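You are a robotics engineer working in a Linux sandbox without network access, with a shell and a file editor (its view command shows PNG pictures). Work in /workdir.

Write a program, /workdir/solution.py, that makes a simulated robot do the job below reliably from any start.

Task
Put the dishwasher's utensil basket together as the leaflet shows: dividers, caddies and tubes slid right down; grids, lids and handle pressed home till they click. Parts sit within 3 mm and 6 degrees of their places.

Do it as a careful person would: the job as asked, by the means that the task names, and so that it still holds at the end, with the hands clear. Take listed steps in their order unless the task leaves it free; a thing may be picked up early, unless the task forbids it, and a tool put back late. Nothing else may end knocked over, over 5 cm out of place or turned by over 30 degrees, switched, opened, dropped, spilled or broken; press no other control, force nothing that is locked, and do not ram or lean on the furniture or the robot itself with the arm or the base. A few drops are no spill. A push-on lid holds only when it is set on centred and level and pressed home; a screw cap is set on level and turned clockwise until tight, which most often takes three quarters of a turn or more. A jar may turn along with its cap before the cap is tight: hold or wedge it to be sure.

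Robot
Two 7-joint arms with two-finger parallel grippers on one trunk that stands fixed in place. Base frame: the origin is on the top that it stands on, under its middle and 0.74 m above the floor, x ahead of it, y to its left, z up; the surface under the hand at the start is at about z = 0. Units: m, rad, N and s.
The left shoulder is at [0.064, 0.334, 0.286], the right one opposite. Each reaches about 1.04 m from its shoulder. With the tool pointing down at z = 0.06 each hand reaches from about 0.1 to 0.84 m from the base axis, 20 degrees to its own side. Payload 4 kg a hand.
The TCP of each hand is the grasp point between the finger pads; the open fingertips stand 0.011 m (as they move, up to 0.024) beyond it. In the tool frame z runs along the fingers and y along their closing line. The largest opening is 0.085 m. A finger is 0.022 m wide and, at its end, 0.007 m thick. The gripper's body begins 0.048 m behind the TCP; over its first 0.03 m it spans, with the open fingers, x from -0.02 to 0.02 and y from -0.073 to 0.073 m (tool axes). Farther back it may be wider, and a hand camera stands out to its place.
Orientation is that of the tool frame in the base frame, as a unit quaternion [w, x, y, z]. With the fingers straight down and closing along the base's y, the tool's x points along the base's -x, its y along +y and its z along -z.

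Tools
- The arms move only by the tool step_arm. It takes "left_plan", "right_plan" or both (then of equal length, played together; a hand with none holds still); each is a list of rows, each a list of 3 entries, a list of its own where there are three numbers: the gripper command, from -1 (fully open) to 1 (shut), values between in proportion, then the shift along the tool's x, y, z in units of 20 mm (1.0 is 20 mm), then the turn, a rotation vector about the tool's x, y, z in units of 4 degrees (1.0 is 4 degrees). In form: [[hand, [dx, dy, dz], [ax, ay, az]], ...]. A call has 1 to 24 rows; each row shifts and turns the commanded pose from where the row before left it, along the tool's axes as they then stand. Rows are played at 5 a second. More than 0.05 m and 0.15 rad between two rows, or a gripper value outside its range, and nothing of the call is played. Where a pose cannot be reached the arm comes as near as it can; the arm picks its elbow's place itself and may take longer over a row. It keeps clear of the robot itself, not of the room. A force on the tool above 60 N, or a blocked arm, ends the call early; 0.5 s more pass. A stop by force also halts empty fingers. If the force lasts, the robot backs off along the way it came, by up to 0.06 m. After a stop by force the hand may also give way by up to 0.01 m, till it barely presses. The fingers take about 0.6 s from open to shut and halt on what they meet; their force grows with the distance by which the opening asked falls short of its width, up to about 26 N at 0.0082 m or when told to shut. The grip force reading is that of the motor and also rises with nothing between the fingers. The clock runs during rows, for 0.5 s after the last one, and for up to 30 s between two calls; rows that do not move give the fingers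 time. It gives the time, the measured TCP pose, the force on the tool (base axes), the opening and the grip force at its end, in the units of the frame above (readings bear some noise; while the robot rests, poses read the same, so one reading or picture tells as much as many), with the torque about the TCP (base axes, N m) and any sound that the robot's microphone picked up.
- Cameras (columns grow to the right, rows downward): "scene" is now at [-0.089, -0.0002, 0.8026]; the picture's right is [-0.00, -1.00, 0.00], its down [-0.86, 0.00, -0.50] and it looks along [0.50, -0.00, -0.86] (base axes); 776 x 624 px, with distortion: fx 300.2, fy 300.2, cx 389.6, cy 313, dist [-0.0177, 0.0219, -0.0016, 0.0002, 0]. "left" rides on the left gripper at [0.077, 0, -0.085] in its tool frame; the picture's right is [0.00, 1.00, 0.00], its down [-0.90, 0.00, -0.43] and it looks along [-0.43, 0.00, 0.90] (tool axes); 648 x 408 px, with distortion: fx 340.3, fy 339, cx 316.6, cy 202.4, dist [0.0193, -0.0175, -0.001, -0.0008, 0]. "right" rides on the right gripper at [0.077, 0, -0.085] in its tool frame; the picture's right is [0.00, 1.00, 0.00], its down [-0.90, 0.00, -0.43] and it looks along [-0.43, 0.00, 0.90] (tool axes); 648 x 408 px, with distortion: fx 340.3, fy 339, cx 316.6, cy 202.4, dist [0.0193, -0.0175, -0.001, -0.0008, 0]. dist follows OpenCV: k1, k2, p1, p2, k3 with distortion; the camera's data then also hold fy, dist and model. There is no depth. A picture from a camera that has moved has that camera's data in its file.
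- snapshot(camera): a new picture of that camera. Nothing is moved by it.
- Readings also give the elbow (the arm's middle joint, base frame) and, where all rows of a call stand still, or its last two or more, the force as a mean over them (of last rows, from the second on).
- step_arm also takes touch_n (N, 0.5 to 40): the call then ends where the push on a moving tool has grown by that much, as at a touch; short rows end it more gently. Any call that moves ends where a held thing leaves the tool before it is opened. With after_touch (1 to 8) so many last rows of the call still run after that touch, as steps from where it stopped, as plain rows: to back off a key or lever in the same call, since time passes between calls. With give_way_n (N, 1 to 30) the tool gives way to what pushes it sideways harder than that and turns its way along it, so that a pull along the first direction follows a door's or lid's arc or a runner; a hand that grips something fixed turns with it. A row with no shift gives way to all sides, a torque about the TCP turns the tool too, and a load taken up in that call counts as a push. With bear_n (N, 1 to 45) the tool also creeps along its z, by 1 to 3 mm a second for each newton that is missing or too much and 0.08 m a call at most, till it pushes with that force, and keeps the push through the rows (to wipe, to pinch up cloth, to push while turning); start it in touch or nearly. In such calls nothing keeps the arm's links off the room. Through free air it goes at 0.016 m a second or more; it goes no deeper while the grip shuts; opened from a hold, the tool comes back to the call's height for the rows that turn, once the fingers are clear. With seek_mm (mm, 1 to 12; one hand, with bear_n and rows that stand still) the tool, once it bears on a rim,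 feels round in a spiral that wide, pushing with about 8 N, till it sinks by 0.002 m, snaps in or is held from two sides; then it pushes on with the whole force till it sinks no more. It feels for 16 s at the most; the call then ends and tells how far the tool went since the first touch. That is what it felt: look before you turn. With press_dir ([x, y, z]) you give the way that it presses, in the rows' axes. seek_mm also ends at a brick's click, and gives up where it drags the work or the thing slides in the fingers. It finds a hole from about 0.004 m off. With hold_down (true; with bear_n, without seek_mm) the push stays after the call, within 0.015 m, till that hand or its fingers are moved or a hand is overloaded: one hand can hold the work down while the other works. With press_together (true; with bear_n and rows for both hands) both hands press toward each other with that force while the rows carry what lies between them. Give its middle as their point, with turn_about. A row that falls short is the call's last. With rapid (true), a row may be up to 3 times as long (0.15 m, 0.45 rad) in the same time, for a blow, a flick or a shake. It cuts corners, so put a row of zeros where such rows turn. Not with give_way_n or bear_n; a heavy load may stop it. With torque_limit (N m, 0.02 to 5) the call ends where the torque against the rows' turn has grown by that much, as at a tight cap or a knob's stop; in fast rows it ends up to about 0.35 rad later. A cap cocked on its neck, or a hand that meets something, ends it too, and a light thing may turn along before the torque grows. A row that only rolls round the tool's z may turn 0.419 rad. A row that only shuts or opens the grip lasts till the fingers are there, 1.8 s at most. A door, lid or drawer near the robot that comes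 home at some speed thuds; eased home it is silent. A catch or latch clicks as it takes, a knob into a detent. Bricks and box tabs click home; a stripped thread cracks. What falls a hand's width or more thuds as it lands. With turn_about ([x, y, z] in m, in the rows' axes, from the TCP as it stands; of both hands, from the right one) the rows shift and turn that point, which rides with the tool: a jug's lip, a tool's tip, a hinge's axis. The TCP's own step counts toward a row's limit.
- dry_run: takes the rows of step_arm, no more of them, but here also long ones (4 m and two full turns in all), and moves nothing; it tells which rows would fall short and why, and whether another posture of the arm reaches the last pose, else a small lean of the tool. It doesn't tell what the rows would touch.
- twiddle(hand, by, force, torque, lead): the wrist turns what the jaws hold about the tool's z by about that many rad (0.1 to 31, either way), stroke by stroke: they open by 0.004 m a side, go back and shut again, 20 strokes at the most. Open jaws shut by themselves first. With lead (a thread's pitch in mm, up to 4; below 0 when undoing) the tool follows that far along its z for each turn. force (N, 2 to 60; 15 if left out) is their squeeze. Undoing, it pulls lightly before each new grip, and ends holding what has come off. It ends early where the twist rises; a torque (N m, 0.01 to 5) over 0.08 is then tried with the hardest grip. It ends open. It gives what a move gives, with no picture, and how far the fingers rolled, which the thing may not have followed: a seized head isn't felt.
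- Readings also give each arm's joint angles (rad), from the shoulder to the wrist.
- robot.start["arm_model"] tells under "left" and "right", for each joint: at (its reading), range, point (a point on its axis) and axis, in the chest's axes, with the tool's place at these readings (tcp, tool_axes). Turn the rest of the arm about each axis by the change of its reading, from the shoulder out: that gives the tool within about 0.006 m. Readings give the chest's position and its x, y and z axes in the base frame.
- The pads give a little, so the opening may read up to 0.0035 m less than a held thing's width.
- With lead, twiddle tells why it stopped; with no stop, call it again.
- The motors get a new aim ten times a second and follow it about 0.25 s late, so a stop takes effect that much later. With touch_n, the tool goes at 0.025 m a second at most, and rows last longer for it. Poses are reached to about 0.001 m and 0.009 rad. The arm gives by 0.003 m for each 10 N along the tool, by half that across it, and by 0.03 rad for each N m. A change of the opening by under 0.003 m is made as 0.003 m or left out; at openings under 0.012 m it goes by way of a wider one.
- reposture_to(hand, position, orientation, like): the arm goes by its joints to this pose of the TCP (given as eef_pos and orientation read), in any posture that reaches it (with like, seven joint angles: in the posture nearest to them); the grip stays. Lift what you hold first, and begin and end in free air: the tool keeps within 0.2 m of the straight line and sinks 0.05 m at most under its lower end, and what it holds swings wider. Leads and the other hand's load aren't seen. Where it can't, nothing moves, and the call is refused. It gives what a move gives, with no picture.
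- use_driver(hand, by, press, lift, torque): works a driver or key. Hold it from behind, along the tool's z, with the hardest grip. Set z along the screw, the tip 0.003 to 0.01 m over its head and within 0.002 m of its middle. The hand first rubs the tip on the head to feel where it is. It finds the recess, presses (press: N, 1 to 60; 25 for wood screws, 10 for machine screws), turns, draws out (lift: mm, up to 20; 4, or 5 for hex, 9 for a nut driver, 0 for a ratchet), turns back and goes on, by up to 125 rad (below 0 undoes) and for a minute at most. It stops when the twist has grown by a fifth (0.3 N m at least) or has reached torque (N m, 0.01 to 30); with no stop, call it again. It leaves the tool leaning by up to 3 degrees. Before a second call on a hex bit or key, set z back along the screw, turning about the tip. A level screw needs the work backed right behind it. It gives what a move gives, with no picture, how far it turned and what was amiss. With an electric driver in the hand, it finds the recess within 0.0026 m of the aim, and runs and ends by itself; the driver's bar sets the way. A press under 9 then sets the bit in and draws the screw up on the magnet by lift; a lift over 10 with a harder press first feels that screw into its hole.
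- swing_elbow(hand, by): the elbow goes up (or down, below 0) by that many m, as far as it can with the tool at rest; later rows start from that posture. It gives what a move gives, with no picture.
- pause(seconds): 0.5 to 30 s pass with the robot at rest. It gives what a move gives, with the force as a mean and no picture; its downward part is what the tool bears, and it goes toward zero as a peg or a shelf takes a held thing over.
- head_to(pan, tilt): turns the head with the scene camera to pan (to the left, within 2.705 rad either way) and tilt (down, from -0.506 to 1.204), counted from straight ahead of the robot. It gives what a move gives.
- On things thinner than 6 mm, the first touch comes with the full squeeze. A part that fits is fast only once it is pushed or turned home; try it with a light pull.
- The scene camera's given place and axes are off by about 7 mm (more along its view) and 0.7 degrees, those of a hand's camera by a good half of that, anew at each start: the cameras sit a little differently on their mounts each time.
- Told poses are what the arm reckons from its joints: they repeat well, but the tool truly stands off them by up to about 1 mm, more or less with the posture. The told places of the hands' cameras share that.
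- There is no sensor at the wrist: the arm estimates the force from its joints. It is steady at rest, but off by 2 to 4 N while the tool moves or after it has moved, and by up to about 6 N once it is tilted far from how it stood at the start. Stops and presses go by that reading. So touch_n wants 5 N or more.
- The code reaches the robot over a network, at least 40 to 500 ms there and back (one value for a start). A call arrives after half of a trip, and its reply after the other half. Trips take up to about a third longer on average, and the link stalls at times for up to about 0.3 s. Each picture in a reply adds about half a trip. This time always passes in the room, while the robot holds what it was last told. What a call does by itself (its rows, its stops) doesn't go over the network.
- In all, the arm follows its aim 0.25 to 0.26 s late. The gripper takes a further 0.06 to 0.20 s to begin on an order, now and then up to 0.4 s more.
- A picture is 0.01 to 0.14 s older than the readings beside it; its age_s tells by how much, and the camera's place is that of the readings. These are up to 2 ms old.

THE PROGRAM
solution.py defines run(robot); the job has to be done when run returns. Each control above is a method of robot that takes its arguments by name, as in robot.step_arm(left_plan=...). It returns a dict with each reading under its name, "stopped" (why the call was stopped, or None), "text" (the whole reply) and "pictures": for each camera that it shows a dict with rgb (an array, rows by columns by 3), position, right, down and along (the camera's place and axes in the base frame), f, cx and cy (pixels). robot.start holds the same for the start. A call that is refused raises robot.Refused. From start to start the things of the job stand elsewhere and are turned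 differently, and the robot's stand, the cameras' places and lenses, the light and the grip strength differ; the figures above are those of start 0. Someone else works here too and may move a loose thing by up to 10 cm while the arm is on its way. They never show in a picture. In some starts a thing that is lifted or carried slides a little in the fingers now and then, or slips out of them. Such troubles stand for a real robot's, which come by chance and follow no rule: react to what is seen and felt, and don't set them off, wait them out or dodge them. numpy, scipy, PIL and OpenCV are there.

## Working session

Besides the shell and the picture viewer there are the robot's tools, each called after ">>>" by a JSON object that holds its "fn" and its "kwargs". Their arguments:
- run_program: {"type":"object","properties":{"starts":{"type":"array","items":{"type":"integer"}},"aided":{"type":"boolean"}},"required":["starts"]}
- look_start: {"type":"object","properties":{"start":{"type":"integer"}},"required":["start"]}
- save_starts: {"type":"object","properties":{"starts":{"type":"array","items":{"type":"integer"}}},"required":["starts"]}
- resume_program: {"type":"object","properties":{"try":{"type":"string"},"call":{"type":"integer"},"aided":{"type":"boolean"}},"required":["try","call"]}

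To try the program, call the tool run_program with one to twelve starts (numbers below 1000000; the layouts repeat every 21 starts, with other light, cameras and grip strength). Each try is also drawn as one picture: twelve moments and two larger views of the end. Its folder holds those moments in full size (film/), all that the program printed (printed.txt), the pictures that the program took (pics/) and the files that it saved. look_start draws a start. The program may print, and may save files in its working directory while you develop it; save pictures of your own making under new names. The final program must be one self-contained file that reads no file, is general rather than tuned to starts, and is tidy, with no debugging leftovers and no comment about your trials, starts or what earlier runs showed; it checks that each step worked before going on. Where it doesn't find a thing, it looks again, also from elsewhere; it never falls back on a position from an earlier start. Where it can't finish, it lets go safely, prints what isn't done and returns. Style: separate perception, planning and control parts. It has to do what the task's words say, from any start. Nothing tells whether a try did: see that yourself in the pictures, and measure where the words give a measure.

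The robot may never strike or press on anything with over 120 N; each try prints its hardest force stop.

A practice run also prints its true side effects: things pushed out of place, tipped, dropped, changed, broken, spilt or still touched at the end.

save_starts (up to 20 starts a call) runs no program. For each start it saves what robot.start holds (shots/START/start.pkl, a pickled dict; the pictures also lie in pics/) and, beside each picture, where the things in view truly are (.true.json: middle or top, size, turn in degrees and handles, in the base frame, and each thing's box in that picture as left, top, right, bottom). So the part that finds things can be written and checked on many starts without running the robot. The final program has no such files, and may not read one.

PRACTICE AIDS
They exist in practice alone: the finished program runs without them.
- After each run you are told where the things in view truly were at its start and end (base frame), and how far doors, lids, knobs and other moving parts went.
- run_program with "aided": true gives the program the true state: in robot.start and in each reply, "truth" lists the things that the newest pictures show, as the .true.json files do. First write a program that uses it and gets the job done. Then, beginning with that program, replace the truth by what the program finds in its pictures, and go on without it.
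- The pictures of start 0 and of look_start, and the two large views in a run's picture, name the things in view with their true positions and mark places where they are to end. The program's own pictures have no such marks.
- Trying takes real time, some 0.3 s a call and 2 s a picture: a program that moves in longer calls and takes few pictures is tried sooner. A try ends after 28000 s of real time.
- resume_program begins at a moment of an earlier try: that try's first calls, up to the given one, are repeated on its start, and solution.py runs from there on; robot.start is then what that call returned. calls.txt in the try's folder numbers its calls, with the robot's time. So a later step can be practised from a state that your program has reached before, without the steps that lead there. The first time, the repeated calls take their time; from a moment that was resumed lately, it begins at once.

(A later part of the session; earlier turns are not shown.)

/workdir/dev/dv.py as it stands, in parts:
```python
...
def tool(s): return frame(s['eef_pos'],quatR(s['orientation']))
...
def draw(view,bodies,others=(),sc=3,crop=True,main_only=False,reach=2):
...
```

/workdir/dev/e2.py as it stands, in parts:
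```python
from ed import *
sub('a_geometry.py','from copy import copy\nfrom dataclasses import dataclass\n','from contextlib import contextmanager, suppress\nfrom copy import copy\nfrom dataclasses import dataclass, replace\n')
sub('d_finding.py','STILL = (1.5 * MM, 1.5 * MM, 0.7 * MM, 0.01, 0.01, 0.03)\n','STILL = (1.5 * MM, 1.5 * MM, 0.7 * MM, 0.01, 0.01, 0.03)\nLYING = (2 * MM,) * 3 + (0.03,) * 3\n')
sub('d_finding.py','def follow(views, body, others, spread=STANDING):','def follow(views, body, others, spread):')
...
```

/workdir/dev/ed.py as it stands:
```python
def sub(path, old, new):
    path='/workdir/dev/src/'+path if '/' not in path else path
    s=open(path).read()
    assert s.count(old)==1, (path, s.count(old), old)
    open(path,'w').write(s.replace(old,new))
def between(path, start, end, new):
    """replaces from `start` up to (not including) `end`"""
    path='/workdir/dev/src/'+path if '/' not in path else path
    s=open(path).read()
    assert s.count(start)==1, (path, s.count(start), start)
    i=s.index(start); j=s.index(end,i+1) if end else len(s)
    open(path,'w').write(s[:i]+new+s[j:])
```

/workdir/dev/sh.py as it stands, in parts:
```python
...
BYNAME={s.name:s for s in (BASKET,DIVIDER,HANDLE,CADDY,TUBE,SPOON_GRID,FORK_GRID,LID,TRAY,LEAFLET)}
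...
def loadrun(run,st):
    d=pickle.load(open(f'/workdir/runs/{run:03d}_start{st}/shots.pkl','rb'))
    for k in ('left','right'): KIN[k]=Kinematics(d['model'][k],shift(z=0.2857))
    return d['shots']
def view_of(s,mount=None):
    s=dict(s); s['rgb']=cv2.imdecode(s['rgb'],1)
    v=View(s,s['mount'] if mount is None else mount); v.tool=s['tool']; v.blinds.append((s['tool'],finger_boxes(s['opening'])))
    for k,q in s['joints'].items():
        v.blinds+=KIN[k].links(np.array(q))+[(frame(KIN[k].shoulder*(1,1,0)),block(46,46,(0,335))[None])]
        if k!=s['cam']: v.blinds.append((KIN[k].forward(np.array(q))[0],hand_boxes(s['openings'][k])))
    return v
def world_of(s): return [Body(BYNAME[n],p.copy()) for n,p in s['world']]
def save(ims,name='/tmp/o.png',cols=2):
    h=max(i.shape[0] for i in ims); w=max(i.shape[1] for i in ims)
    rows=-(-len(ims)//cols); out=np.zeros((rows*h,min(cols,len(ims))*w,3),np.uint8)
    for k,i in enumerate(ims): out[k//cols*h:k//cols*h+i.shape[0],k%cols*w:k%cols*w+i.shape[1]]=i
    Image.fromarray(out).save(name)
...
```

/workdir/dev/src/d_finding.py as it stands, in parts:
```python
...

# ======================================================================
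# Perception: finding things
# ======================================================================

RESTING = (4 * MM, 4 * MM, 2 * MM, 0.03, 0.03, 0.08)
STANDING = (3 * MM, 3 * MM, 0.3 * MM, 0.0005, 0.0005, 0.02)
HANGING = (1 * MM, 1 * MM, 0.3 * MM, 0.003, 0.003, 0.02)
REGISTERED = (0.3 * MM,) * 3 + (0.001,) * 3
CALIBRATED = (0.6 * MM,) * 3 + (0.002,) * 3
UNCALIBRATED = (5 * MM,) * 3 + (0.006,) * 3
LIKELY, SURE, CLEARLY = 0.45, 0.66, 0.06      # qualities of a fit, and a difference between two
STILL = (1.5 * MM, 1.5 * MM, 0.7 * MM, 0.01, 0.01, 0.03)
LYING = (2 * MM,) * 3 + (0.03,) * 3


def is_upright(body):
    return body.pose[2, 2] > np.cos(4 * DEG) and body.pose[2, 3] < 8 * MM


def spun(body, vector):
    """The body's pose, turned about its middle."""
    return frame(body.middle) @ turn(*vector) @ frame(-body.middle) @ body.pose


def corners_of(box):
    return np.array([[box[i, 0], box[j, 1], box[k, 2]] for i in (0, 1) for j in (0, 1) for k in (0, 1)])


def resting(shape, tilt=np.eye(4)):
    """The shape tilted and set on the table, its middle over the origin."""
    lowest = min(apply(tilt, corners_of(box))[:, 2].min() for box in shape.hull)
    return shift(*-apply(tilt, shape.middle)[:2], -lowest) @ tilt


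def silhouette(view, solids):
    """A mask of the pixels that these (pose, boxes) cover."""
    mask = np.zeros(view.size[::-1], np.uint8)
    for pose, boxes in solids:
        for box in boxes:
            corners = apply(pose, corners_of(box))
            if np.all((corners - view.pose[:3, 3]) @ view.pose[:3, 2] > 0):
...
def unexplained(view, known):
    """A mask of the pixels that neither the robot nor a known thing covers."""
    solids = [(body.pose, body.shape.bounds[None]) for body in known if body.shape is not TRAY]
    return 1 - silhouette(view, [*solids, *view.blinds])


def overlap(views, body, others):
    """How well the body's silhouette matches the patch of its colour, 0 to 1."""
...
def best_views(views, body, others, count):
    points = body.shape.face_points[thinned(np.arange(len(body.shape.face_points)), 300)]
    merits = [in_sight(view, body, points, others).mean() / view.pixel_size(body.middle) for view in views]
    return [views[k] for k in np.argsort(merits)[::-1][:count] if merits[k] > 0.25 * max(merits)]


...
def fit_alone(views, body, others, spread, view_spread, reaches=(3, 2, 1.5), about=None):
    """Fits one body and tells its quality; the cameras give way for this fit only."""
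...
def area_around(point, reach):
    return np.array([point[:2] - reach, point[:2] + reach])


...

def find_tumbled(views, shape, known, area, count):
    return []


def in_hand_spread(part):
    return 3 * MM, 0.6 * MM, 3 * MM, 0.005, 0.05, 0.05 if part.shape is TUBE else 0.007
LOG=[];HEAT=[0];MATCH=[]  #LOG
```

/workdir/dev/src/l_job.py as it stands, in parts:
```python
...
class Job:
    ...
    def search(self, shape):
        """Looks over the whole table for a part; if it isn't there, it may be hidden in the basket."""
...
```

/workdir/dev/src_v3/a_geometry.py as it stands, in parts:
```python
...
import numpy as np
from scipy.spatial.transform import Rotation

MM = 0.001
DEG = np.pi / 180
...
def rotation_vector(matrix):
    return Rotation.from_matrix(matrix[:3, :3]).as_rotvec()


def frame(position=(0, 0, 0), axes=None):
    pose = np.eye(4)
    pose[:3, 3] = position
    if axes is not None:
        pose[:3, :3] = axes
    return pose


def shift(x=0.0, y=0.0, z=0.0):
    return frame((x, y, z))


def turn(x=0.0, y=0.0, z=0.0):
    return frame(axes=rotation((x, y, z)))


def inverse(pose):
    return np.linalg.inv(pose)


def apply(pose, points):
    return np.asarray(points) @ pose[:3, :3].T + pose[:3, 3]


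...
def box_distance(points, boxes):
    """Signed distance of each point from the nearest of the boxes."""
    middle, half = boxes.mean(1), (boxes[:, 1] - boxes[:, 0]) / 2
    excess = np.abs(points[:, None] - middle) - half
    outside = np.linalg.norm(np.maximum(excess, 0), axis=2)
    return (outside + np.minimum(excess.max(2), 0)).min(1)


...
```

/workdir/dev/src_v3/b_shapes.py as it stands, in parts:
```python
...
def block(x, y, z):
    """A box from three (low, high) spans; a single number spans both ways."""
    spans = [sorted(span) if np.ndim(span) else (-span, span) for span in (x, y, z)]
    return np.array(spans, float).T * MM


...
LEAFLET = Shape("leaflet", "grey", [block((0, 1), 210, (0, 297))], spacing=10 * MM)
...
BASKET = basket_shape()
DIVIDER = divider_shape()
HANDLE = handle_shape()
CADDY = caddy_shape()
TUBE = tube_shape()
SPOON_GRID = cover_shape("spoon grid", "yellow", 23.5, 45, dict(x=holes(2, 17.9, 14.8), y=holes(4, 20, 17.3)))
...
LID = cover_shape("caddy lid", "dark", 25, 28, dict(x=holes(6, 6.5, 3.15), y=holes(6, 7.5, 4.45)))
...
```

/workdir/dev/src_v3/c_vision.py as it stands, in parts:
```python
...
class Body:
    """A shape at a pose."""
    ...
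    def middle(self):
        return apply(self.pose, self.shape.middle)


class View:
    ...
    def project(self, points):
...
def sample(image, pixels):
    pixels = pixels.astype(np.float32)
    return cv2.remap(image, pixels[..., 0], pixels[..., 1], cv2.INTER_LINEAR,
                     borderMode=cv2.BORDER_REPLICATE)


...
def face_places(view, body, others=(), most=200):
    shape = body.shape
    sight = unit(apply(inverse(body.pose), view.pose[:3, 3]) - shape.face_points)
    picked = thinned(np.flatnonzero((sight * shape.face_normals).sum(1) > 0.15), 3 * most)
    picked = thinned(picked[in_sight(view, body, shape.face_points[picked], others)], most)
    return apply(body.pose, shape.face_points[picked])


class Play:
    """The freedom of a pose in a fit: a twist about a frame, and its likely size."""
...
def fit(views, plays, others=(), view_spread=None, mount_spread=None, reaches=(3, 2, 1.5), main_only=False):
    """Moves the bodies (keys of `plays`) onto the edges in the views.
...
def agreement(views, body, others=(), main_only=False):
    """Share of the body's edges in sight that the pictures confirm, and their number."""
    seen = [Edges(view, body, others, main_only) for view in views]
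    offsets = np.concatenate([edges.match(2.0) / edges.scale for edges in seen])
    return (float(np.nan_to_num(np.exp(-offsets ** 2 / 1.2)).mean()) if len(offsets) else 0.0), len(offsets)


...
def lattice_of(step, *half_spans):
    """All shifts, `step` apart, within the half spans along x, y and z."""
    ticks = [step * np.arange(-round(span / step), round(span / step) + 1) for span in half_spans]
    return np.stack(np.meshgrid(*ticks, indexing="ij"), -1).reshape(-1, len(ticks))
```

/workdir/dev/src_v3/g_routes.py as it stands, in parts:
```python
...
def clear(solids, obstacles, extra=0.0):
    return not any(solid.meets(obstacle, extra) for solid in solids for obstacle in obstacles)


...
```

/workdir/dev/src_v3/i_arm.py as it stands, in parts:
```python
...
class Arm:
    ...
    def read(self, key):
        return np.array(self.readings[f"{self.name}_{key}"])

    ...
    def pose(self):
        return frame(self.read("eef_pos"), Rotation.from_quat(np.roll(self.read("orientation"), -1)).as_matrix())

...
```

```bash
cd /workdir/dev; for s in 1 2 5 9; do echo "# $s"; grep -E "DROP|TROUBLE|no pick|Trace|Error" ../runs/016_start$s/log.txt | cut -c8-140; done; python3 - <<'E'
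from sh import *
sh=loadrun(16,1); print([t for t in sh[-1]['truth'] if 'handle' in t['name'] or 'tube' in t['name']])
E
```

```text
# 1
c81 p22 DROP handle 19 4 [0.391, 0.296] ([0.439, 0.232, 0.003], 1.0, 89)
c110 p27 DROP tube 24 4 [0.487, 0.103] ([0.457, 0.076, 0.016], 133.0, 90)
c138 p32 DROP tube 29 4 [0.461, -0.036] ([0.47, 0.026, 0.02], 11.0, 90)
c166 p37 DROP divider 34 4 [0.412, 0.175] ([0.338, 0.107, 0.002], 18.0, 90)
c193 p42 DROP divider 39 4 [0.415, 0.347] ([0.302, 0.44, 0.041], 102.0, 90)
c220 p47 DROP caddy 44 4 [0.256, 0.28] ([0.269, 0.299, 0.045], 130.0, 9)
c220 p47 no pick caddy
c248 p52 DROP caddy lid 49 4 [0.352, -0.215] ([0.338, -0.226, 0.017], -57.0, 0)
c275 p57 DROP caddy lid 54 4 [0.383, -0.076] ([0.393, -0.115, 0.016], 177.0, 141)
c304 p62 DROP spoon grid 59 4 [0.315, -0.104] ([0.322, -0.111, 0.017], -137.0, 0)
c331 p67 DROP spoon grid 64 4 [0.437, -0.001] ([0.437, 0.014, 0.017], 172.0, 160)
c360 p72 DROP fork grid 69 4 [0.267, -0.138] ([0.265, -0.126, 0.027], 22.0, 24)
c360 p72 no pick fork grid
# 2
c81 p22 DROP handle 19 4 [0.352, 0.107] ([0.252, 0.112, 0.003], 167.0, 89)
c109 p27 DROP tube 24 4 [0.44, 0.159] ([0.495, 0.191, 0.012], -32.0, 90)
c137 p32 DROP tube 29 4 [0.365, -0.219] ([0.437, -0.218, 0.02], 36.0, 90)
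c165 p37 DROP divider 34 4 [0.411, 0.016] ([0.411, 0.05, 0.035], 155.0, 51)
c191 p42 DROP divider 39 4 [0.39, 0.063] ([0.411, 0.05, 0.035], 154.0, 51)
c220 p47 DROP caddy 44 4 [0.381, 0.059] ([0.403, 0.033, 0.087], -24.0, 26)
c247 p52 DROP caddy 49 4 [0.352, 0.209] ([0.329, 0.113, 0.031], 153.0, 90)
c275 p57 DROP caddy lid 54 4 [0.384, -0.017] ([0.404, -0.029, 0.113], -105.0, 0)
c302 p62 DROP caddy lid 59 4 [0.369, -0.227] ([0.417, -0.257, 0.03], -148.0, 45)
c331 p67 DROP spoon grid 64 4 [0.222, -0.174] ([0.213, -0.178, 0.026], -32.0, 20)
c361 p72 DROP spoon grid 69 4 [0.399, -0.008] ([0.405, -0.008, 0.132], -139.0, 9)
c390 p77 DROP fork grid 74 4 [0.296, -0.072] ([0.308, -0.061, 0.015], -35.0, 5)
c390 p77 no pick fork grid
# 5
c79 p21 DROP handle 18 4 [0.387, 0.13] ([0.195, 0.216, 0.01], 70.0, 84)
c107 p26 DROP tube 23 4 [0.451, -0.191] ([0.42, -0.136, 0.023], -140.0, 88)
c134 p31 DROP tube 28 4 [0.369, -0.101] ([0.42, -0.136, 0.023], -141.0, 89)
c162 p36 DROP divider 33 4 [0.379, 0.438] ([0.395, 0.394, 0.052], -93.0, 2)
c192 p42 DROP divider 39 4 [0.463, 0.151] ([0.446, 0.106, 0.102], -61.0, 90)
c204 p44 TROUBLE the caddy isn't as it was
c204 p44 no pick caddy
c231 p49 DROP caddy lid 46 4 [0.317, -0.16] ([0.333, -0.161, 0.022], -91.0, 14)
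c258 p54 DROP caddy lid 51 4 [0.41, 0.053] ([0.277, 0.069, 0.013], 64.0, 0)
c258 p54 no pick spoon grid
c285 p59 DROP spoon grid 56 4 [0.405, 0.171] ([0.405, 0.171, 0.106], -51.0, 5)
c313 p64 DROP fork grid 61 4 [0.402, -0.036] ([0.412, -0.053, 0.013], 121.0, 0)
c342 p69 DROP fork grid 66 4 [0.421, 0.095] ([0.418, 0.102, 0.114], 146.0, 3)
# 9
c79 p21 DROP handle 18 4 [0.441, 0.256] ([0.393, 0.338, 0.018], 95.0, 92)
c106 p26 DROP tube 23 4 [0.409, 0.059] ([0.394, -0.015, 0.016], -48.0, 90)
c133 p31 DROP tube 28 4 [0.462, 0.021] ([0.503, -0.01, 0.016], 72.0, 90)
c160 p36 DROP divider 33 4 [0.443, 0.286] ([0.399, 0.345, 0.023], -85.0, 74)
c187 p41 DROP divider 38 4 [0.453, 0.246] ([0.436, 0.223, 0.023], -3.0, 90)
c214 p46 DROP caddy 43 4 [0.346, 0.262] ([0.307, 0.27, 0.03], -131.0, 90)
c241 p51 DROP caddy 48 4 [0.412, 0.195] ([0.44, 0.188, 0.107], -151.0, 44)
c269 p56 DROP caddy lid 53 4 [0.396, -0.117] ([0.448, -0.142, 0.017], -38.0, 0)
c296 p61 DROP caddy lid 58 4 [0.399, -0.099] ([0.402, -0.112, 0.023], -13.0, 13)
c306 p62 TROUBLE the right arm finds no way to its goal
c307 p62 no pick spoon grid
c335 p67 DROP fork grid 64 4 [0.369, -0.031] ([0.365, -0.053, 0.034], -101.0, 16)
c363 p72 DROP fork grid 69 4 [0.328, -0.01] ([0.338, 0.012, 0.013], -77.0, 0)
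[{'name': 'chopstick tube', 'centre': [0.454, 0.079, 0.016], 'size': [0.031, 0.024, 0.08], 'yaw': 135.0, 'tilt': 90, 'foot_top_z': [0.002, 0.029]}, {'name': 'chopstick tube', 'centre': [0.474, 0.024, 0.02], 'size': [0.031, 0.024, 0.08], 'yaw': 146.0, 'tilt': 90, 'foot_top_z': [0.004, 0.035]}, {'name': 'basket handle', 'centre': [0.439, 0.232, 0.003], 'size': [0.01, 0.083, 0.156], 'yaw': 1.0, 'tilt': 89, 'foot_top_z': [-0.004, 0.01]}]
```

```bash
cd /workdir/dev; python3 sh.py 16 1 "[19,24,34,39,54,64]"
```

```text
(no output)
```

View /tmp/o.png

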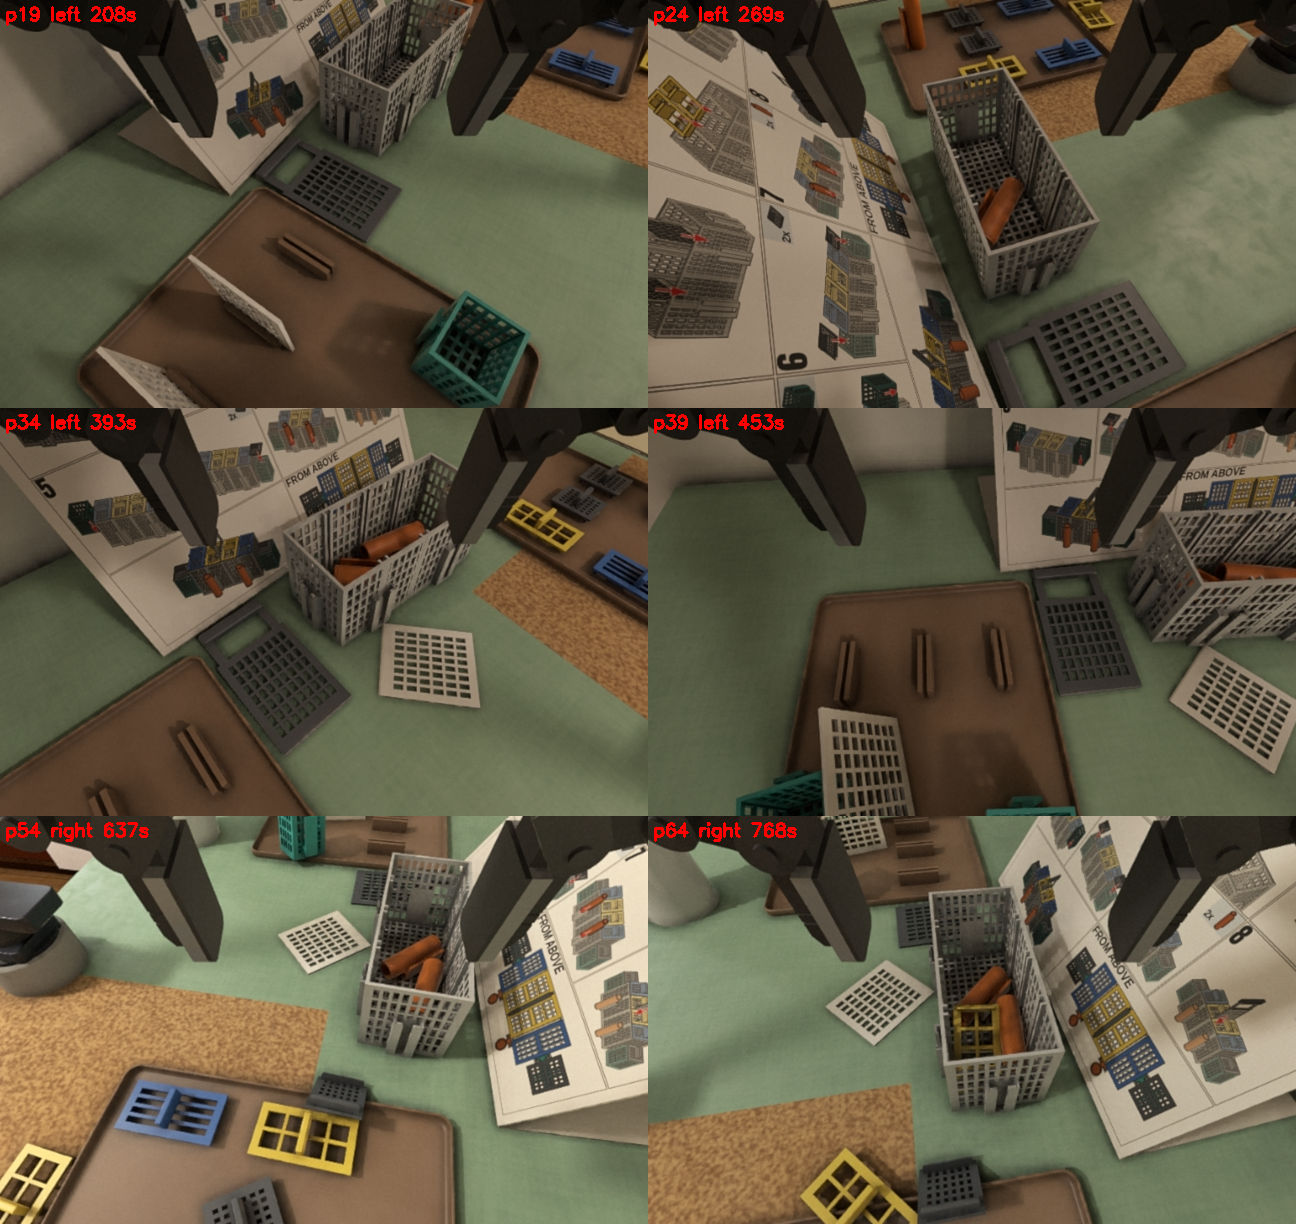

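```bash
cd /workdir/dev; python3 - <<'E'
from ed import *
sub('a_geometry.py','from scipy.spatial.transform import Rotation','from scipy.spatial import ConvexHull\nfrom scipy.spatial.transform import Rotation')
between('d_finding.py','def find_tumbled(','def in_hand_spread(','')
sub('d_finding.py','LOG=[];HEAT=[0];MATCH=[]  #LOG\n','''

# ======================================================================
# Perception: parts that have fallen and lie anyhow
# ======================================================================

ALIKE = {"white": ("white", "grey"), "dark": ("dark", "grey")}
ADRIFT = (6 * MM,) * 3 + (0.15,) * 3


def skin_of(shape, count=120):
    """Points spread evenly over the shape's convex hull, from its middle, and their normals."""
    hull = ConvexHull(shape.outline - shape.middle)
    first, second, third = hull.points[hull.simplices].transpose(1, 0, 2)
    areas = np.cumsum(np.linalg.norm(np.cross(second - first, third - first), axis=1))
    ticks = np.arange(count) + 0.5
    facet = np.searchsorted(areas, ticks * areas[-1] / count)
    out, across = np.sqrt(ticks * 0.7549 % 1)[:, None], (ticks * 0.5698 % 1)[:, None]
    points = first[facet] + out * (second - first)[facet] + out * across * (third - second)[facet]
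    return points.astype(np.float32), hull.equations[facet, :3].astype(np.float32)


def evidence(view, shape, known):
    """For each pixel, from -1 to 1, how much it speaks for a part of that shape that isn't known yet."""
    likeness = view.likeness(shape.colours) * (view.texture if shape.perforated else 1)
    patch = cv2.morphologyEx(likeness, cv2.MORPH_CLOSE, cv2.getStructuringElement(cv2.MORPH_ELLIPSE, (15, 15)))
    colours = ALIKE.get(shape.colours[0], shape.colours)
    alike = [body for body in known if body.shape is LEAFLET or body.shape.colours[0] in colours]
    open_to_view = unexplained(view, known)
    return (np.clip(3 * patch - 1, 0, 1) * cv2.erode(unexplained(view, alike), np.ones((7, 7)))
            - np.clip(1 - 3 * patch, 0, 1) * (0.25 + 0.75 * open_to_view))


class Swarm:
    """Many guesses at a part's pose, which are bettered by how their silhouettes cover its patches."""

    def __init__(self, views, shape, known, area, size=6000):
        self.views, self.shape, self.random = views, shape, np.random.default_rng(0)
        self.points, self.normals = skin_of(shape)
        self.maps = [evidence(view, shape, known) for view in views]
        self.middles = self.random.uniform([*area[0], 0], [*area[1], 0.14], (size, 3))
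        self.axes = Rotation.random(size, 0).as_matrix()

    def scores(self, middles, axes, blur):
        turned = axes.astype(np.float32).transpose(0, 2, 1)
        points, normals = self.points @ turned, self.normals @ turned
        middles[:, 2] = np.maximum(middles[:, 2], -points[..., 2].min(1))
        points, total = points + middles[:, None].astype(np.float32), 0.0
        for view, image in zip(self.views, self.maps):
            sight = view.pose[:3, 3].astype(np.float32) - points
            areas = np.maximum((sight * normals).sum(2), 0) / (sight * sight).sum(2) ** 1.5
            image = np.pad(cv2.GaussianBlur(image, (0, 0), blur)[1:-1, 1:-1], 1)
            total = total + (areas * sample(image, view.project(points))).mean(1)
        return total * 4 * 0.33 ** 2 / len(self.views)

    def settle(self, size=100, brood=12, rounds=22):
        """The poses at which the best guesses end up, the best first, and its score."""
        chosen = np.argsort(-self.scores(self.middles, self.axes, 6))[:size]
        middles, axes, rows = self.middles[chosen], self.axes[chosen], np.arange(size)
        for step in np.geomspace(1, 0.07, rounds):
            noise = step * self.random.normal(size=(size, brood, 6)) * (np.arange(brood) > 0)[:, None]
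            tried_middles = (middles[:, None] + 12 * MM * noise[..., :3]).reshape(-1, 3)
            turns = Rotation.from_rotvec(0.4 * noise[..., 3:].reshape(-1, 3)).as_matrix()
            tried_axes = turns @ np.repeat(axes, brood, axis=0)
            scores = self.scores(tried_middles, tried_axes, 2 + 4 * step).reshape(size, brood)
            best = rows * brood + scores.argmax(1)
            middles, axes = tried_middles[best], tried_axes[best]
        order = np.argsort(-scores.max(1))
        return [frame(middles[k], axes[k]) @ frame(-self.shape.middle) for k in order], scores.max()

    def rule_out(self, body):
        for view, image in zip(self.views, self.maps):
            covered = cv2.dilate(silhouette(view, [(body.pose, body.shape.bounds[None])]), np.ones((9, 9)))
            image[(covered > 0) & (image > 0)] = 0


def look_alikes(shape):
    """Turns about the middle after which the shape has much the same silhouette."""
    if shape is TUBE:
        return [flip @ turn(z=yaw * DEG) for flip in (np.eye(4), turn(x=np.pi)) for yaw in range(0, 360, 45)]
    sides = shape.bounds[1] - shape.bounds[0]
    turns = [axes for axes in Rotation.create_group("O").as_matrix()
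             if np.abs(np.log(np.abs(axes) @ sides / sides)).max() < 0.25]
    if shape is not CADDY:
        turns = [axes for axes in turns if axes[0].sum() > 0 or axes[0, 0] == 0 and axes[0, 1] > 0]
    return [frame(shape.middle) @ frame(axes=axes) @ frame(-shape.middle) for axes in turns]


def fit_tumbled(views, shape, pose, others):
    """Fits a body whose pose is known only roughly, first by its outline; gives it with its merit."""
    body = Body(shape, pose)
    for step in (3 * MM, 1.5 * MM):
        poses = [spun(body, vector * step / shape.radius) for vector in (np.zeros(3), *np.eye(3), *-np.eye(3))]
        shifts = lattice_of(step, 2 * step, 2 * step, 2 * step)
        scores = search(views, body, poses, shifts, step, others)
        best_pose, best_shift = np.unravel_index(scores.argmax(), scores.shape)
        body.pose = frame(shifts[best_shift]) @ poses[best_pose]
    fit(views, {body: Play(frame(body.middle), ADRIFT)}, others, reaches=(6, 4, 3), main_only=True)
    return body, fit_alone(views, body, others, LYING, CALIBRATED)


def find_tumbled(views, shape, known, area, count):
    """Up to `count` bodies of the shape that lie in the area and are not known yet."""
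    swarm, found = Swarm(views, shape, known, area), []
    for _ in range(count + 2):
        poses, score = swarm.settle()
        if score < 0.05 or len(found) == count:
            break
        others = [*known, *found]
        seeing = best_views(views, Body(shape, poses[0]), others, 4)
        results = [fit_tumbled(seeing, shape, poses[0] @ way, others) for way in look_alikes(shape)] if seeing else []
        body, merit = max(results, key=lambda result: result[1], default=(Body(shape, poses[0]), 0))
        LOG.append((score, poses, results))  #LOG
        if merit > LIKELY:
            found.append(body)
        swarm.rule_out(body)
    return found
LOG=[];HEAT=[0];MATCH=[]  #LOG
''')
E
cat > w1.py <<'E'
"""offline test of find_tumbled: w1.py start [first picture ...]"""
from v2 import *
import re,d_finding
NAMES = {'divider': 'basket divider', 'handle': 'basket handle', 'caddy lid': 'caddy lid', 'tube': 'chopstick tube', 'fork grid': 'fork grid', 'spoon grid': 'spoon grid', 'caddy': 'side caddy'}
def cases(st,run=16):
    sh=loadrun(run,st)
    for l in open(f'/workdir/runs/{run:03d}_start{st}/log.txt'):
        m=re.search(r'DROP (.*?) (\d+) (\d) (\[.*?\])',l)
        if m:
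            n,c=int(m[2]),int(m[3]); shape=BYNAME[m[1]]; spot=np.array(eval(m[4])); W=world_of(sh[n])
            truth={tuple(t['centre']):t for s in sh[n:n+c] for t in s['truth'] if t['name']==NAMES[shape.name]}.values()
            truth=[t for t in truth if all(np.linalg.norm(b.middle-t['centre'])>8*MM for b in W if b.shape is shape) and np.abs(t['centre'][:2]-spot).max()<0.2]
            yield n,shape,[view_of(s) for s in sh[n:n+c]],W,spot,truth
def err(body,truth):
    if not truth: return 'none'
    t=min(truth,key=lambda t:np.linalg.norm(body.middle-t['centre']))
    return f"{np.linalg.norm(body.middle-t['centre'])/MM:.0f}mm/{np.degrees(np.arccos(np.clip(body.pose[2,2],-1,1)))-t['tilt']:.0f}"
if __name__=='__main__':
  st=int(sys.argv[1]); only=list(map(int,sys.argv[2:])); ims=[]
  for n,shape,views,W,spot,truth in cases(st):
    if only and n not in only: continue
    LOG.clear(); t0=time.process_time()
    found=find_tumbled(views,shape,W,area_around(spot,0.2),max(1,len(truth)))
    inb=['B' if box_distance(apply(inverse(W[0].pose),np.array([t['centre']])),BASKET.bounds[None])[0]<0 else '' for t in truth]
    print(st,n,shape.name,[f"{i}z{t['centre'][2]/MM:.0f}t{t['tilt']}" for t,i in zip(truth,inb)],'found',[err(b,truth) for b in found],'|',
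          ' ; '.join(f"{s:.2f} {err(Body(shape,p[0]),truth)} "+' '.join(f"{m:.2f}:{err(b,truth)}" for b,m in sorted(r,key=lambda x:-x[1])[:2]) for s,p,r in LOG),f'{time.process_time()-t0:.0f}s',flush=True)
    if only:
        for s,p,r in LOG[:2]:
            b=max(r,key=lambda x:x[1])[0] if r else Body(shape,p[0])
            ims+=[draw(v,[b],W,sc=3) for v in views[:4]]
  if only: save(ims,cols=4)
E
(python3 w1.py 1 > /tmp/a.txt 2>&1 &  python3 w1.py 2 > /tmp/b.txt 2>&1; wait); cat /tmp/a.txt /tmp/b.txt
```

```text
1 19 handle ['z3t89'] found ['1mm/0'] | 0.98 6mm/-0 0.84:1mm/0 0.56:2mm/2 4s
1 24 tube ['Bz16t90'] found ['6mm/2'] | 0.61 9mm/10 0.66:6mm/2 0.62:10mm/0 7s
1 29 tube ['Bz16t90', 'Bz20t90'] found ['38mm/17', '37mm/-21'] | 0.68 36mm/-8 0.50:38mm/17 0.49:35mm/5 ; 0.61 17mm/23 0.54:37mm/-21 0.48:52mm/-20 15s
1 34 divider ['z2t90'] found ['1mm/-0'] | 1.01 6mm/-3 0.89:1mm/-0 0.69:1mm/0 5s
1 39 divider ['z41t90'] found ['1mm/0'] | 0.89 3mm/-3 0.81:1mm/0 0.63:2mm/-0 4s
1 44 caddy ['z45t9'] found ['2mm/0'] | 0.87 6mm/158 0.78:2mm/0 0.74:9mm/0 13s
1 49 caddy lid ['z17t0'] found ['1mm/1'] | 0.99 3mm/4 0.75:1mm/1 0.64:7mm/179 5s
1 54 caddy lid ['z17t0', 'z16t141'] found ['1mm/0', '1mm/1'] | 0.87 11mm/-106 0.71:1mm/0 0.65:8mm/-103 ; 0.66 2mm/8 0.75:1mm/1 0.61:7mm/179 7s
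1 59 spoon grid ['z17t0'] found ['1mm/0'] | 1.12 4mm/178 0.83:1mm/0 0.65:6mm/180 3s
1 64 spoon grid ['Bz17t160', 'z17t0'] found ['1mm/1', '10mm/16'] | 0.80 4mm/169 0.76:1mm/1 0.63:6mm/178 ; 0.69 17mm/18 0.55:10mm/16 0.55:14mm/-153 6s
1 69 fork grid ['z27t24'] found [] | 0.39 22mm/149 0.35:22mm/-18 0.34:26mm/148 4s
2 19 handle ['z3t89'] found ['1mm/0'] | 0.93 7mm/1 0.81:1mm/0 0.44:1mm/2 4s
2 24 tube ['z12t90'] found ['4mm/-1'] | 0.65 5mm/-1 0.69:4mm/-1 0.68:7mm/-1 8s
2 29 tube ['z20t90'] found ['1mm/0'] | 0.86 2mm/5 0.81:1mm/0 0.79:2mm/0 9s
2 34 divider ['Bz35t51'] found [] | 1.12 194mm/26 0.32:196mm/47 0.31:196mm/31 ; 0.35 202mm/13 0.31:210mm/13 0.28:213mm/64 ; 0.15 103mm/66 0.19:110mm/12 0.19:103mm/-21 8s
2 39 divider ['Bz49t95', 'Bz35t51'] found [] | 0.68 177mm/84 0.32:181mm/3 0.31:179mm/77 ; 0.12 162mm/39 0.14:167mm/37 0.13:168mm/117 ; 0.13 233mm/55 0.29:238mm/7 0.28:243mm/65 ; 0.08 150mm/-7 0.41:143mm/-5 0.38:143mm/-6 10s
2 44 caddy ['Bz87t26'] found [] | 1.23 7mm/103 0.45:5mm/53 0.44:12mm/77 ; 0.06 13mm/46 0.43:7mm/78 0.43:4mm/78 23s
2 49 caddy ['z31t90', 'Bz87t26'] found ['1mm/-0'] | 0.87 4mm/-2 0.78:1mm/-0 0.73:7mm/-0 ; 0.59 19mm/85 0.42:10mm/94 0.42:12mm/120 22s
2 54 caddy lid ['z113t0'] found [] | 0.69 203mm/49 0.34:198mm/52 0.33:204mm/127 ; 0.13 225mm/45 0.14:228mm/36 0.13:229mm/142 ; 0.09 195mm/123 0.40:206mm/62 0.36:208mm/115 7s
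2 59 caddy lid ['z30t45', 'z113t0'] found ['1mm/0'] | 0.77 4mm/3 0.71:1mm/0 0.52:5mm/88 5s
2 64 spoon grid ['z26t20'] found ['2mm/-1'] | 1.22 5mm/141 0.83:2mm/-1 0.69:5mm/141 4s
2 69 spoon grid ['z26t20', 'z132t9'] found ['1mm/-0', '1mm/-1'] | 1.95 9mm/160 0.74:1mm/-0 0.60:6mm/163 ; 0.47 10mm/138 0.75:1mm/-1 0.63:6mm/141 6s
2 74 fork grid ['z15t5'] found ['1mm/-0'] | 0.92 2mm/-2 0.82:1mm/-0 0.70:5mm/170 4s
```

```bash
cd /workdir/dev; python3 w1.py 1 69; cp /tmp/o.png /tmp/o1.png; python3 w1.py 2 24; python3 -c "
from PIL import Image
a,b=Image.open('/tmp/o1.png'),Image.open('/tmp/o.png'); c=Image.new('RGB',(max(a.width,b.width),a.height+b.height)); c.paste(a,(0,0)); c.paste(b,(0,a.height)); c.save('/tmp/o.png')"
```

```text
1 69 fork grid ['z27t24'] found [] | 0.39 22mm/149 0.35:22mm/-18 0.34:26mm/148 4s
2 24 tube ['z12t90'] found ['4mm/-1'] | 0.65 5mm/-1 0.69:4mm/-1 0.68:7mm/-1 8s
```

View /tmp/o.png

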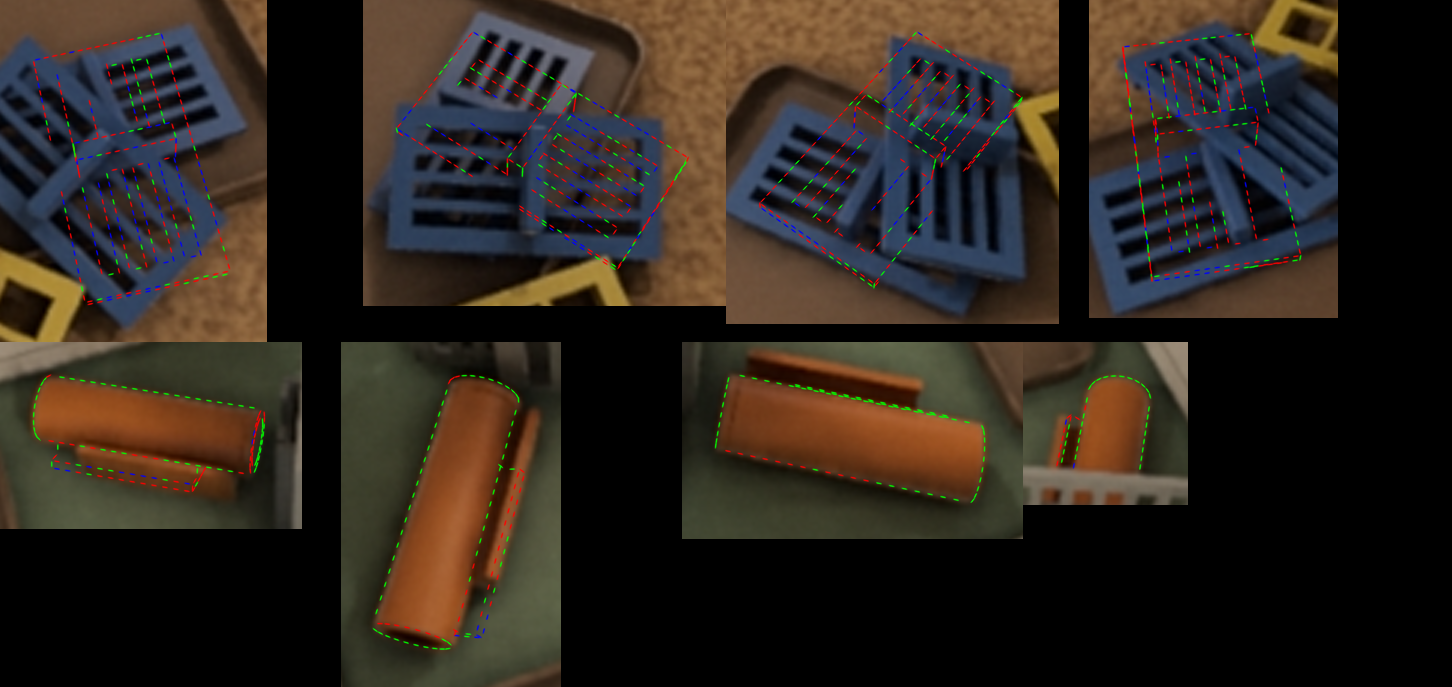

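```bash
cd /workdir/dev; python3 - <<'E'
from ed import *
between('d_finding.py','def evidence(','class Swarm','''def evidence(view, shape, known):
    """For each pixel, from -1 to 1, how much it speaks for a part of that shape that isn't known yet."""
    likeness = view.likeness(shape.colours) * (view.texture if shape.perforated else 1)
    patch = cv2.morphologyEx(likeness, cv2.MORPH_CLOSE, cv2.getStructuringElement(cv2.MORPH_ELLIPSE, (15, 15)))
    colour = shape.colours[0]
    alike = [body for body in known if body.shape is LEAFLET or colour in body.shape.colours[:1]
             or body.shape.colours[0] == "grey" and colour in ("white", "dark")]
    telling = cv2.erode(unexplained(view, alike), np.ones((7, 7)))
    if colour == "dark":
        tops = [(body.pose, [block(100, 43, (100, 103))]) for body in alike if "blue" in body.shape.colours]
        telling = np.maximum(telling, silhouette(view, tops) * unexplained(view, []))
        patch *= np.clip(2 - 6 * cv2.GaussianBlur(view.likeness(("yellow", "blue", "teal")), (0, 0), 6), 0, 1)
    return np.clip(3 * patch - 1, 0, 1) * telling - np.clip(1 - 3 * patch, 0, 1) * (0.25 + 0.75 * unexplained(view, known))


''')
sub('d_finding.py','''ALIKE = {"white": ("white", "grey"), "dark": ("dark", "grey")}
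''','')
between('d_finding.py','def look_alikes(','def fit_tumbled(','''def look_alikes(shape):
    """Turns after which the shape has much the same silhouette."""
    if shape is TUBE:
        upside_down = shift(z=shape.bounds[1, 2]) @ turn(x=np.pi)
        return [way @ turn(z=yaw * DEG) for way in (np.eye(4), upside_down) for yaw in range(0, 360, 45)]
    sides = shape.bounds[1] - shape.bounds[0]
    turns = [axes for axes in Rotation.create_group("O").as_matrix().round()
             if np.abs(np.log(np.abs(axes) @ sides / sides)).max() < 0.25 and (shape is CADDY or axes[:, 0].sum() > 0)]
    return [frame(shape.middle, axes) @ frame(-shape.middle) for axes in turns]


''')
between('d_finding.py','def find_tumbled(','LOG=[]','''def find_tumbled(views, shape, known, area, count):
    """Up to `count` bodies of the shape that lie in the area and are not known yet."""
    swarm, found = Swarm(views, shape, known, area), []
    for _ in range(count + 2):
        poses, score = swarm.settle()
        others, results = [*known, *found], []
        seeing = best_views(views, Body(shape, poses[0]), others, 4)
        if score < 0.05 or not seeing or len(found) == count:
            break
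        for pose in islice(distinct(shape, poses), 3):
            results += [fit_tumbled(seeing, shape, pose @ way, others) for way in look_alikes(shape)]
            body, merit = max(results, key=lambda result: result[1] + overlap(seeing, result[0], others))
            if merit > SURE:
                break
        LOG.append((score, poses, results))  #LOG
        found += [body] if merit > SURE - CLEARLY else []
        swarm.rule_out(body if merit > LIKELY else Body(shape, poses[0]))
    return found
''')
sub('d_finding.py','def fit_tumbled(','''def distinct(shape, poses):
    """The poses in which the shape fills another space than in any before them."""
    seen = []
    for pose in poses:
        corners = apply(pose, corners_of(shape.bounds))
        if all(np.linalg.norm(corners[:, None] - other, axis=2).min(1).mean() > 0.25 * shape.radius for other in seen):
            seen.append(corners)
            yield pose


def fit_tumbled(''')
E
python3 -c "
from d_finding import *
" 2>/dev/null; cd src; python3 -c "
from d_finding import *
for s in (DIVIDER,HANDLE,CADDY,TUBE,LID,SPOON_GRID): print(s.name,len(look_alikes(s)),[np.round(rotation_vector(t)/DEG).tolist() for t in look_alikes(s)][:4])"; cd ..
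(python3 w1.py 5 > /tmp/a.txt 2>&1 &  python3 w1.py 9 > /tmp/b.txt 2>&1; wait); cat /tmp/a.txt /tmp/b.txt | cut -c1-250
```

```text
divider 4 [[180.0, 0.0, 0.0], [0.0, 0.0, 0.0], [90.0, 0.0, 0.0], [-90.0, -0.0, -0.0]]
handle 2 [[180.0, 0.0, 0.0], [0.0, 0.0, 0.0]]
caddy 24 [[180.0, 0.0, 0.0], [0.0, 180.0, 0.0], [0.0, 0.0, 180.0], [0.0, 0.0, 0.0]]
tube 16 [[0.0, 0.0, 0.0], [0.0, 0.0, 45.0], [0.0, 0.0, 90.0], [0.0, 0.0, 135.0]]
caddy lid 4 [[180.0, 0.0, 0.0], [0.0, 0.0, 0.0], [0.0, 0.0, 90.0], [127.0, 127.0, 0.0]]
spoon grid 2 [[180.0, 0.0, 0.0], [0.0, 0.0, 0.0]]
5 18 handle ['z10t84'] found ['2mm/-0'] | 0.37 8mm/5 0.65:2mm/-0 0.45:14mm/-11 5s
5 23 tube ['z23t88'] found ['1mm/1'] | 0.75 4mm/11 0.83:1mm/1 0.77:3mm/1 9s
5 28 tube ['z23t89', 'z12t90'] found ['1mm/-0', '1mm/0'] | 0.81 4mm/4 0.77:1mm/-0 0.73:1mm/2 ; 0.73 3mm/1 0.79:1mm/0 0.77:5mm/1 15s
5 33 divider ['z38t90'] found ['1mm/-0'] | 0.73 6mm/-5 0.65:1mm/-0 0.55:1mm/0 8s
5 39 divider ['z102t90'] found [] | 0.53 138mm/-35 0.30:128mm/47 0.28:149mm/30 ; 0.36 113mm/59 0.35:114mm/-64 0.34:116mm/-5 ; 0.33 198mm/-23 0.34:192mm/21 0.34:192mm/-21 12s
5 46 caddy lid ['z22t14'] found [] | 0.86 2mm/14 0.49:1mm/0 0.46:9mm/22 ; 0.25 258mm/59 0.38:262mm/61 0.36:313mm/86 ; 0.11 293mm/71 0.34:296mm/69 0.34:294mm/66 13s
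5 51 caddy lid ['z13t0'] found ['1mm/0'] | 0.76 2mm/1 0.71:1mm/0 0.60:7mm/178 5s
5 56 spoon grid ['z106t5'] found ['1mm/0'] | 1.47 1mm/13 0.69:1mm/0 0.57:6mm/170 4s
5 61 fork grid ['z13t0'] found ['1mm/0'] | 1.04 1mm/1 0.85:1mm/0 0.74:5mm/180 4s
5 66 fork grid ['z114t3', 'z13t0'] found ['1mm/0', '0mm/0'] | 1.71 9mm/169 0.68:1mm/0 0.60:7mm/174 ; 0.64 4mm/13 0.74:0mm/0 0.64:7mm/179 6s
9 18 handle ['z18t92'] found ['2mm/0'] | 0.86 10mm/-0 0.84:2mm/0 0.44:2mm/-5 4s
9 23 tube ['z16t90'] found ['1mm/-0'] | 0.73 1mm/3 0.83:1mm/-0 0.77:1mm/-0 8s
9 28 tube ['z16t90', 'z16t90'] found ['1mm/-0', '2mm/0'] | 0.73 3mm/10 0.82:1mm/-0 0.75:1mm/-0 ; 0.66 2mm/-0 0.80:2mm/0 0.74:1mm/-0 15s
9 33 divider ['z23t74'] found ['2mm/-0'] | 1.23 2mm/-0 0.88:2mm/-0 0.74:2mm/33 5s
9 38 divider ['Bz23t90', 'z23t74'] found ['2mm/-0'] | 1.13 4mm/2 0.89:2mm/-0 0.75:2mm/32 ; 0.62 180mm/21 0.36:201mm/-8 0.36:203mm/17 ; 0.61 176mm/9 0.33:186mm/21 0.32:192mm/-52 ; 0.20 218mm/-29 0.42:211mm/-27 0.41:211mm/27 19s
9 43 caddy ['z30t90'] found ['1mm/0'] | 1.06 7mm/1 0.74:1mm/0 0.68:8mm/-0 13s
9 48 caddy ['z30t90', 'z107t44'] found ['2mm/-0', '1mm/-0'] | 1.34 12mm/84 0.77:2mm/-0 0.73:7mm/-0 ; 0.86 7mm/-2 0.73:1mm/-0 0.63:8mm/-0 36s
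9 53 caddy lid ['z17t0'] found ['1mm/1'] | 1.03 2mm/6 0.82:1mm/1 0.67:6mm/179 5s
9 58 caddy lid ['z17t0', 'z23t13'] found ['1mm/0', '1mm/0'] | 1.11 8mm/10 0.80:1mm/0 0.69:5mm/180 ; 0.97 4mm/2 0.77:1mm/0 0.67:6mm/154 8s
9 64 fork grid ['z34t16'] found ['2mm/-1'] | 1.16 8mm/146 0.80:2mm/-1 0.70:5mm/148 4s
9 69 fork grid ['z13t0', 'z33t15'] found ['2mm/-0', '1mm/0'] | 1.20 5mm/152 0.82:2mm/-0 0.72:5mm/151 ; 1.07 1mm/2 0.85:1mm/0 0.74:5mm/180 7s
```

```bash
cd /workdir/dev; python3 w1.py 5 46; cat > w2.py <<'E'
from w1 import *
ims=[]
for n,shape,views,W,spot,truth in cases(5):
    if n!=46: continue
    LOG.clear(); find_tumbled(views,shape,W,area_around(spot,0.2),1)
    b=max(LOG[0][2],key=lambda x:x[1])[0]
    for v in views:
        pl=face_places(v,b,W); print(agreement([v],b,W),len(pl),sample(v.likeness(('dark',)),v.project(pl)[None])[0].mean(), [np.quantile(sample(t,v.project(pl)[None])[0],[.1,.5,.9]).round(2).tolist() for t in v.tints])
        ims.append(draw(v,[b],W,sc=4))
save(ims,cols=4)
E
python3 w2.py
```

```text
5 46 caddy lid ['z22t14'] found [] | 0.86 2mm/14 0.49:1mm/0 0.46:9mm/22 ; 0.25 258mm/59 0.38:262mm/61 0.36:313mm/86 ; 0.11 293mm/71 0.34:296mm/69 0.34:294mm/66 14s
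(0.5245899614435279, 246) 200 0.5194407 [[-0.14, -0.12, 0.01], [-0.03, -0.02, 0.01], [3.99, 4.61, 4.73]]
(0.42730679772559294, 258) 200 0.30804488 [[-0.17, -0.16, -0.04], [-0.05, -0.04, -0.0], [3.95, 4.81, 4.92]]
(0.5141971819625238, 248) 200 0.62722224 [[-0.14, -0.11, -0.0], [-0.02, -0.01, 0.01], [4.15, 4.56, 4.63]]
(0.6894584510005741, 249) 200 0.648356 [[-0.14, -0.12, -0.02], [-0.02, -0.02, 0.01], [4.2, 4.55, 4.64]]
```

View /tmp/o.png

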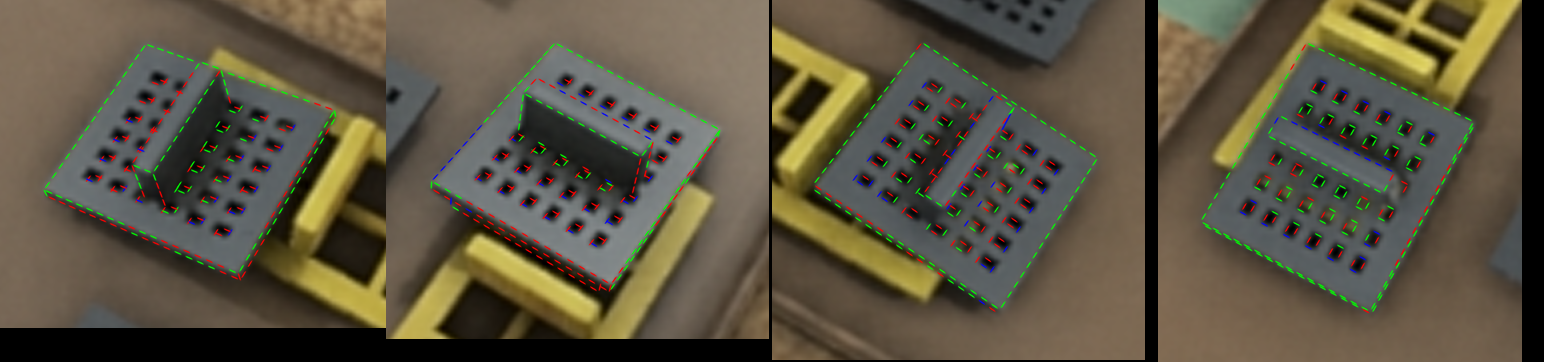

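```bash
cd /workdir/dev; cat > w3.py <<'E'
from w1 import *
ims=[]
for run,st in ((16,5),(16,9),(16,1),(16,2),(15,3),(15,8)):
    sh=loadrun(run,st)
    L=open(f'/workdir/runs/{run:03d}_start{st}/log.txt').read()
    k=int(re.search(r'p(\d+) see caddy lid',L)[1]); print(st,re.findall(r'see caddy lid (\S+)',L))
    v=view_of(sh[k]); W=world_of(sh[k]); b=min([b for b in W if b.shape is LID],key=lambda b:np.linalg.norm(b.middle[:2]-v.tool[:2,3]))
    q=fit_alone([v],b,W,STILL,CALIBRATED); print(q)
    ims.append(draw(v,[b],W,sc=3))
save(ims,cols=3)
E
python3 w3.py
```

```text
5 ['0.68', '0.65']
0.6798614936038174
9 ['0.68', '0.67']
0.6760061083957142
1 ['0.69', '0.69']
0.6882100006929008
2 ['0.71', '0.67']
0.7102269479226254
3 ['0.68', '0.72']
0.6751204457231312
8 ['0.69', '0.68']
0.6929096779508308
```

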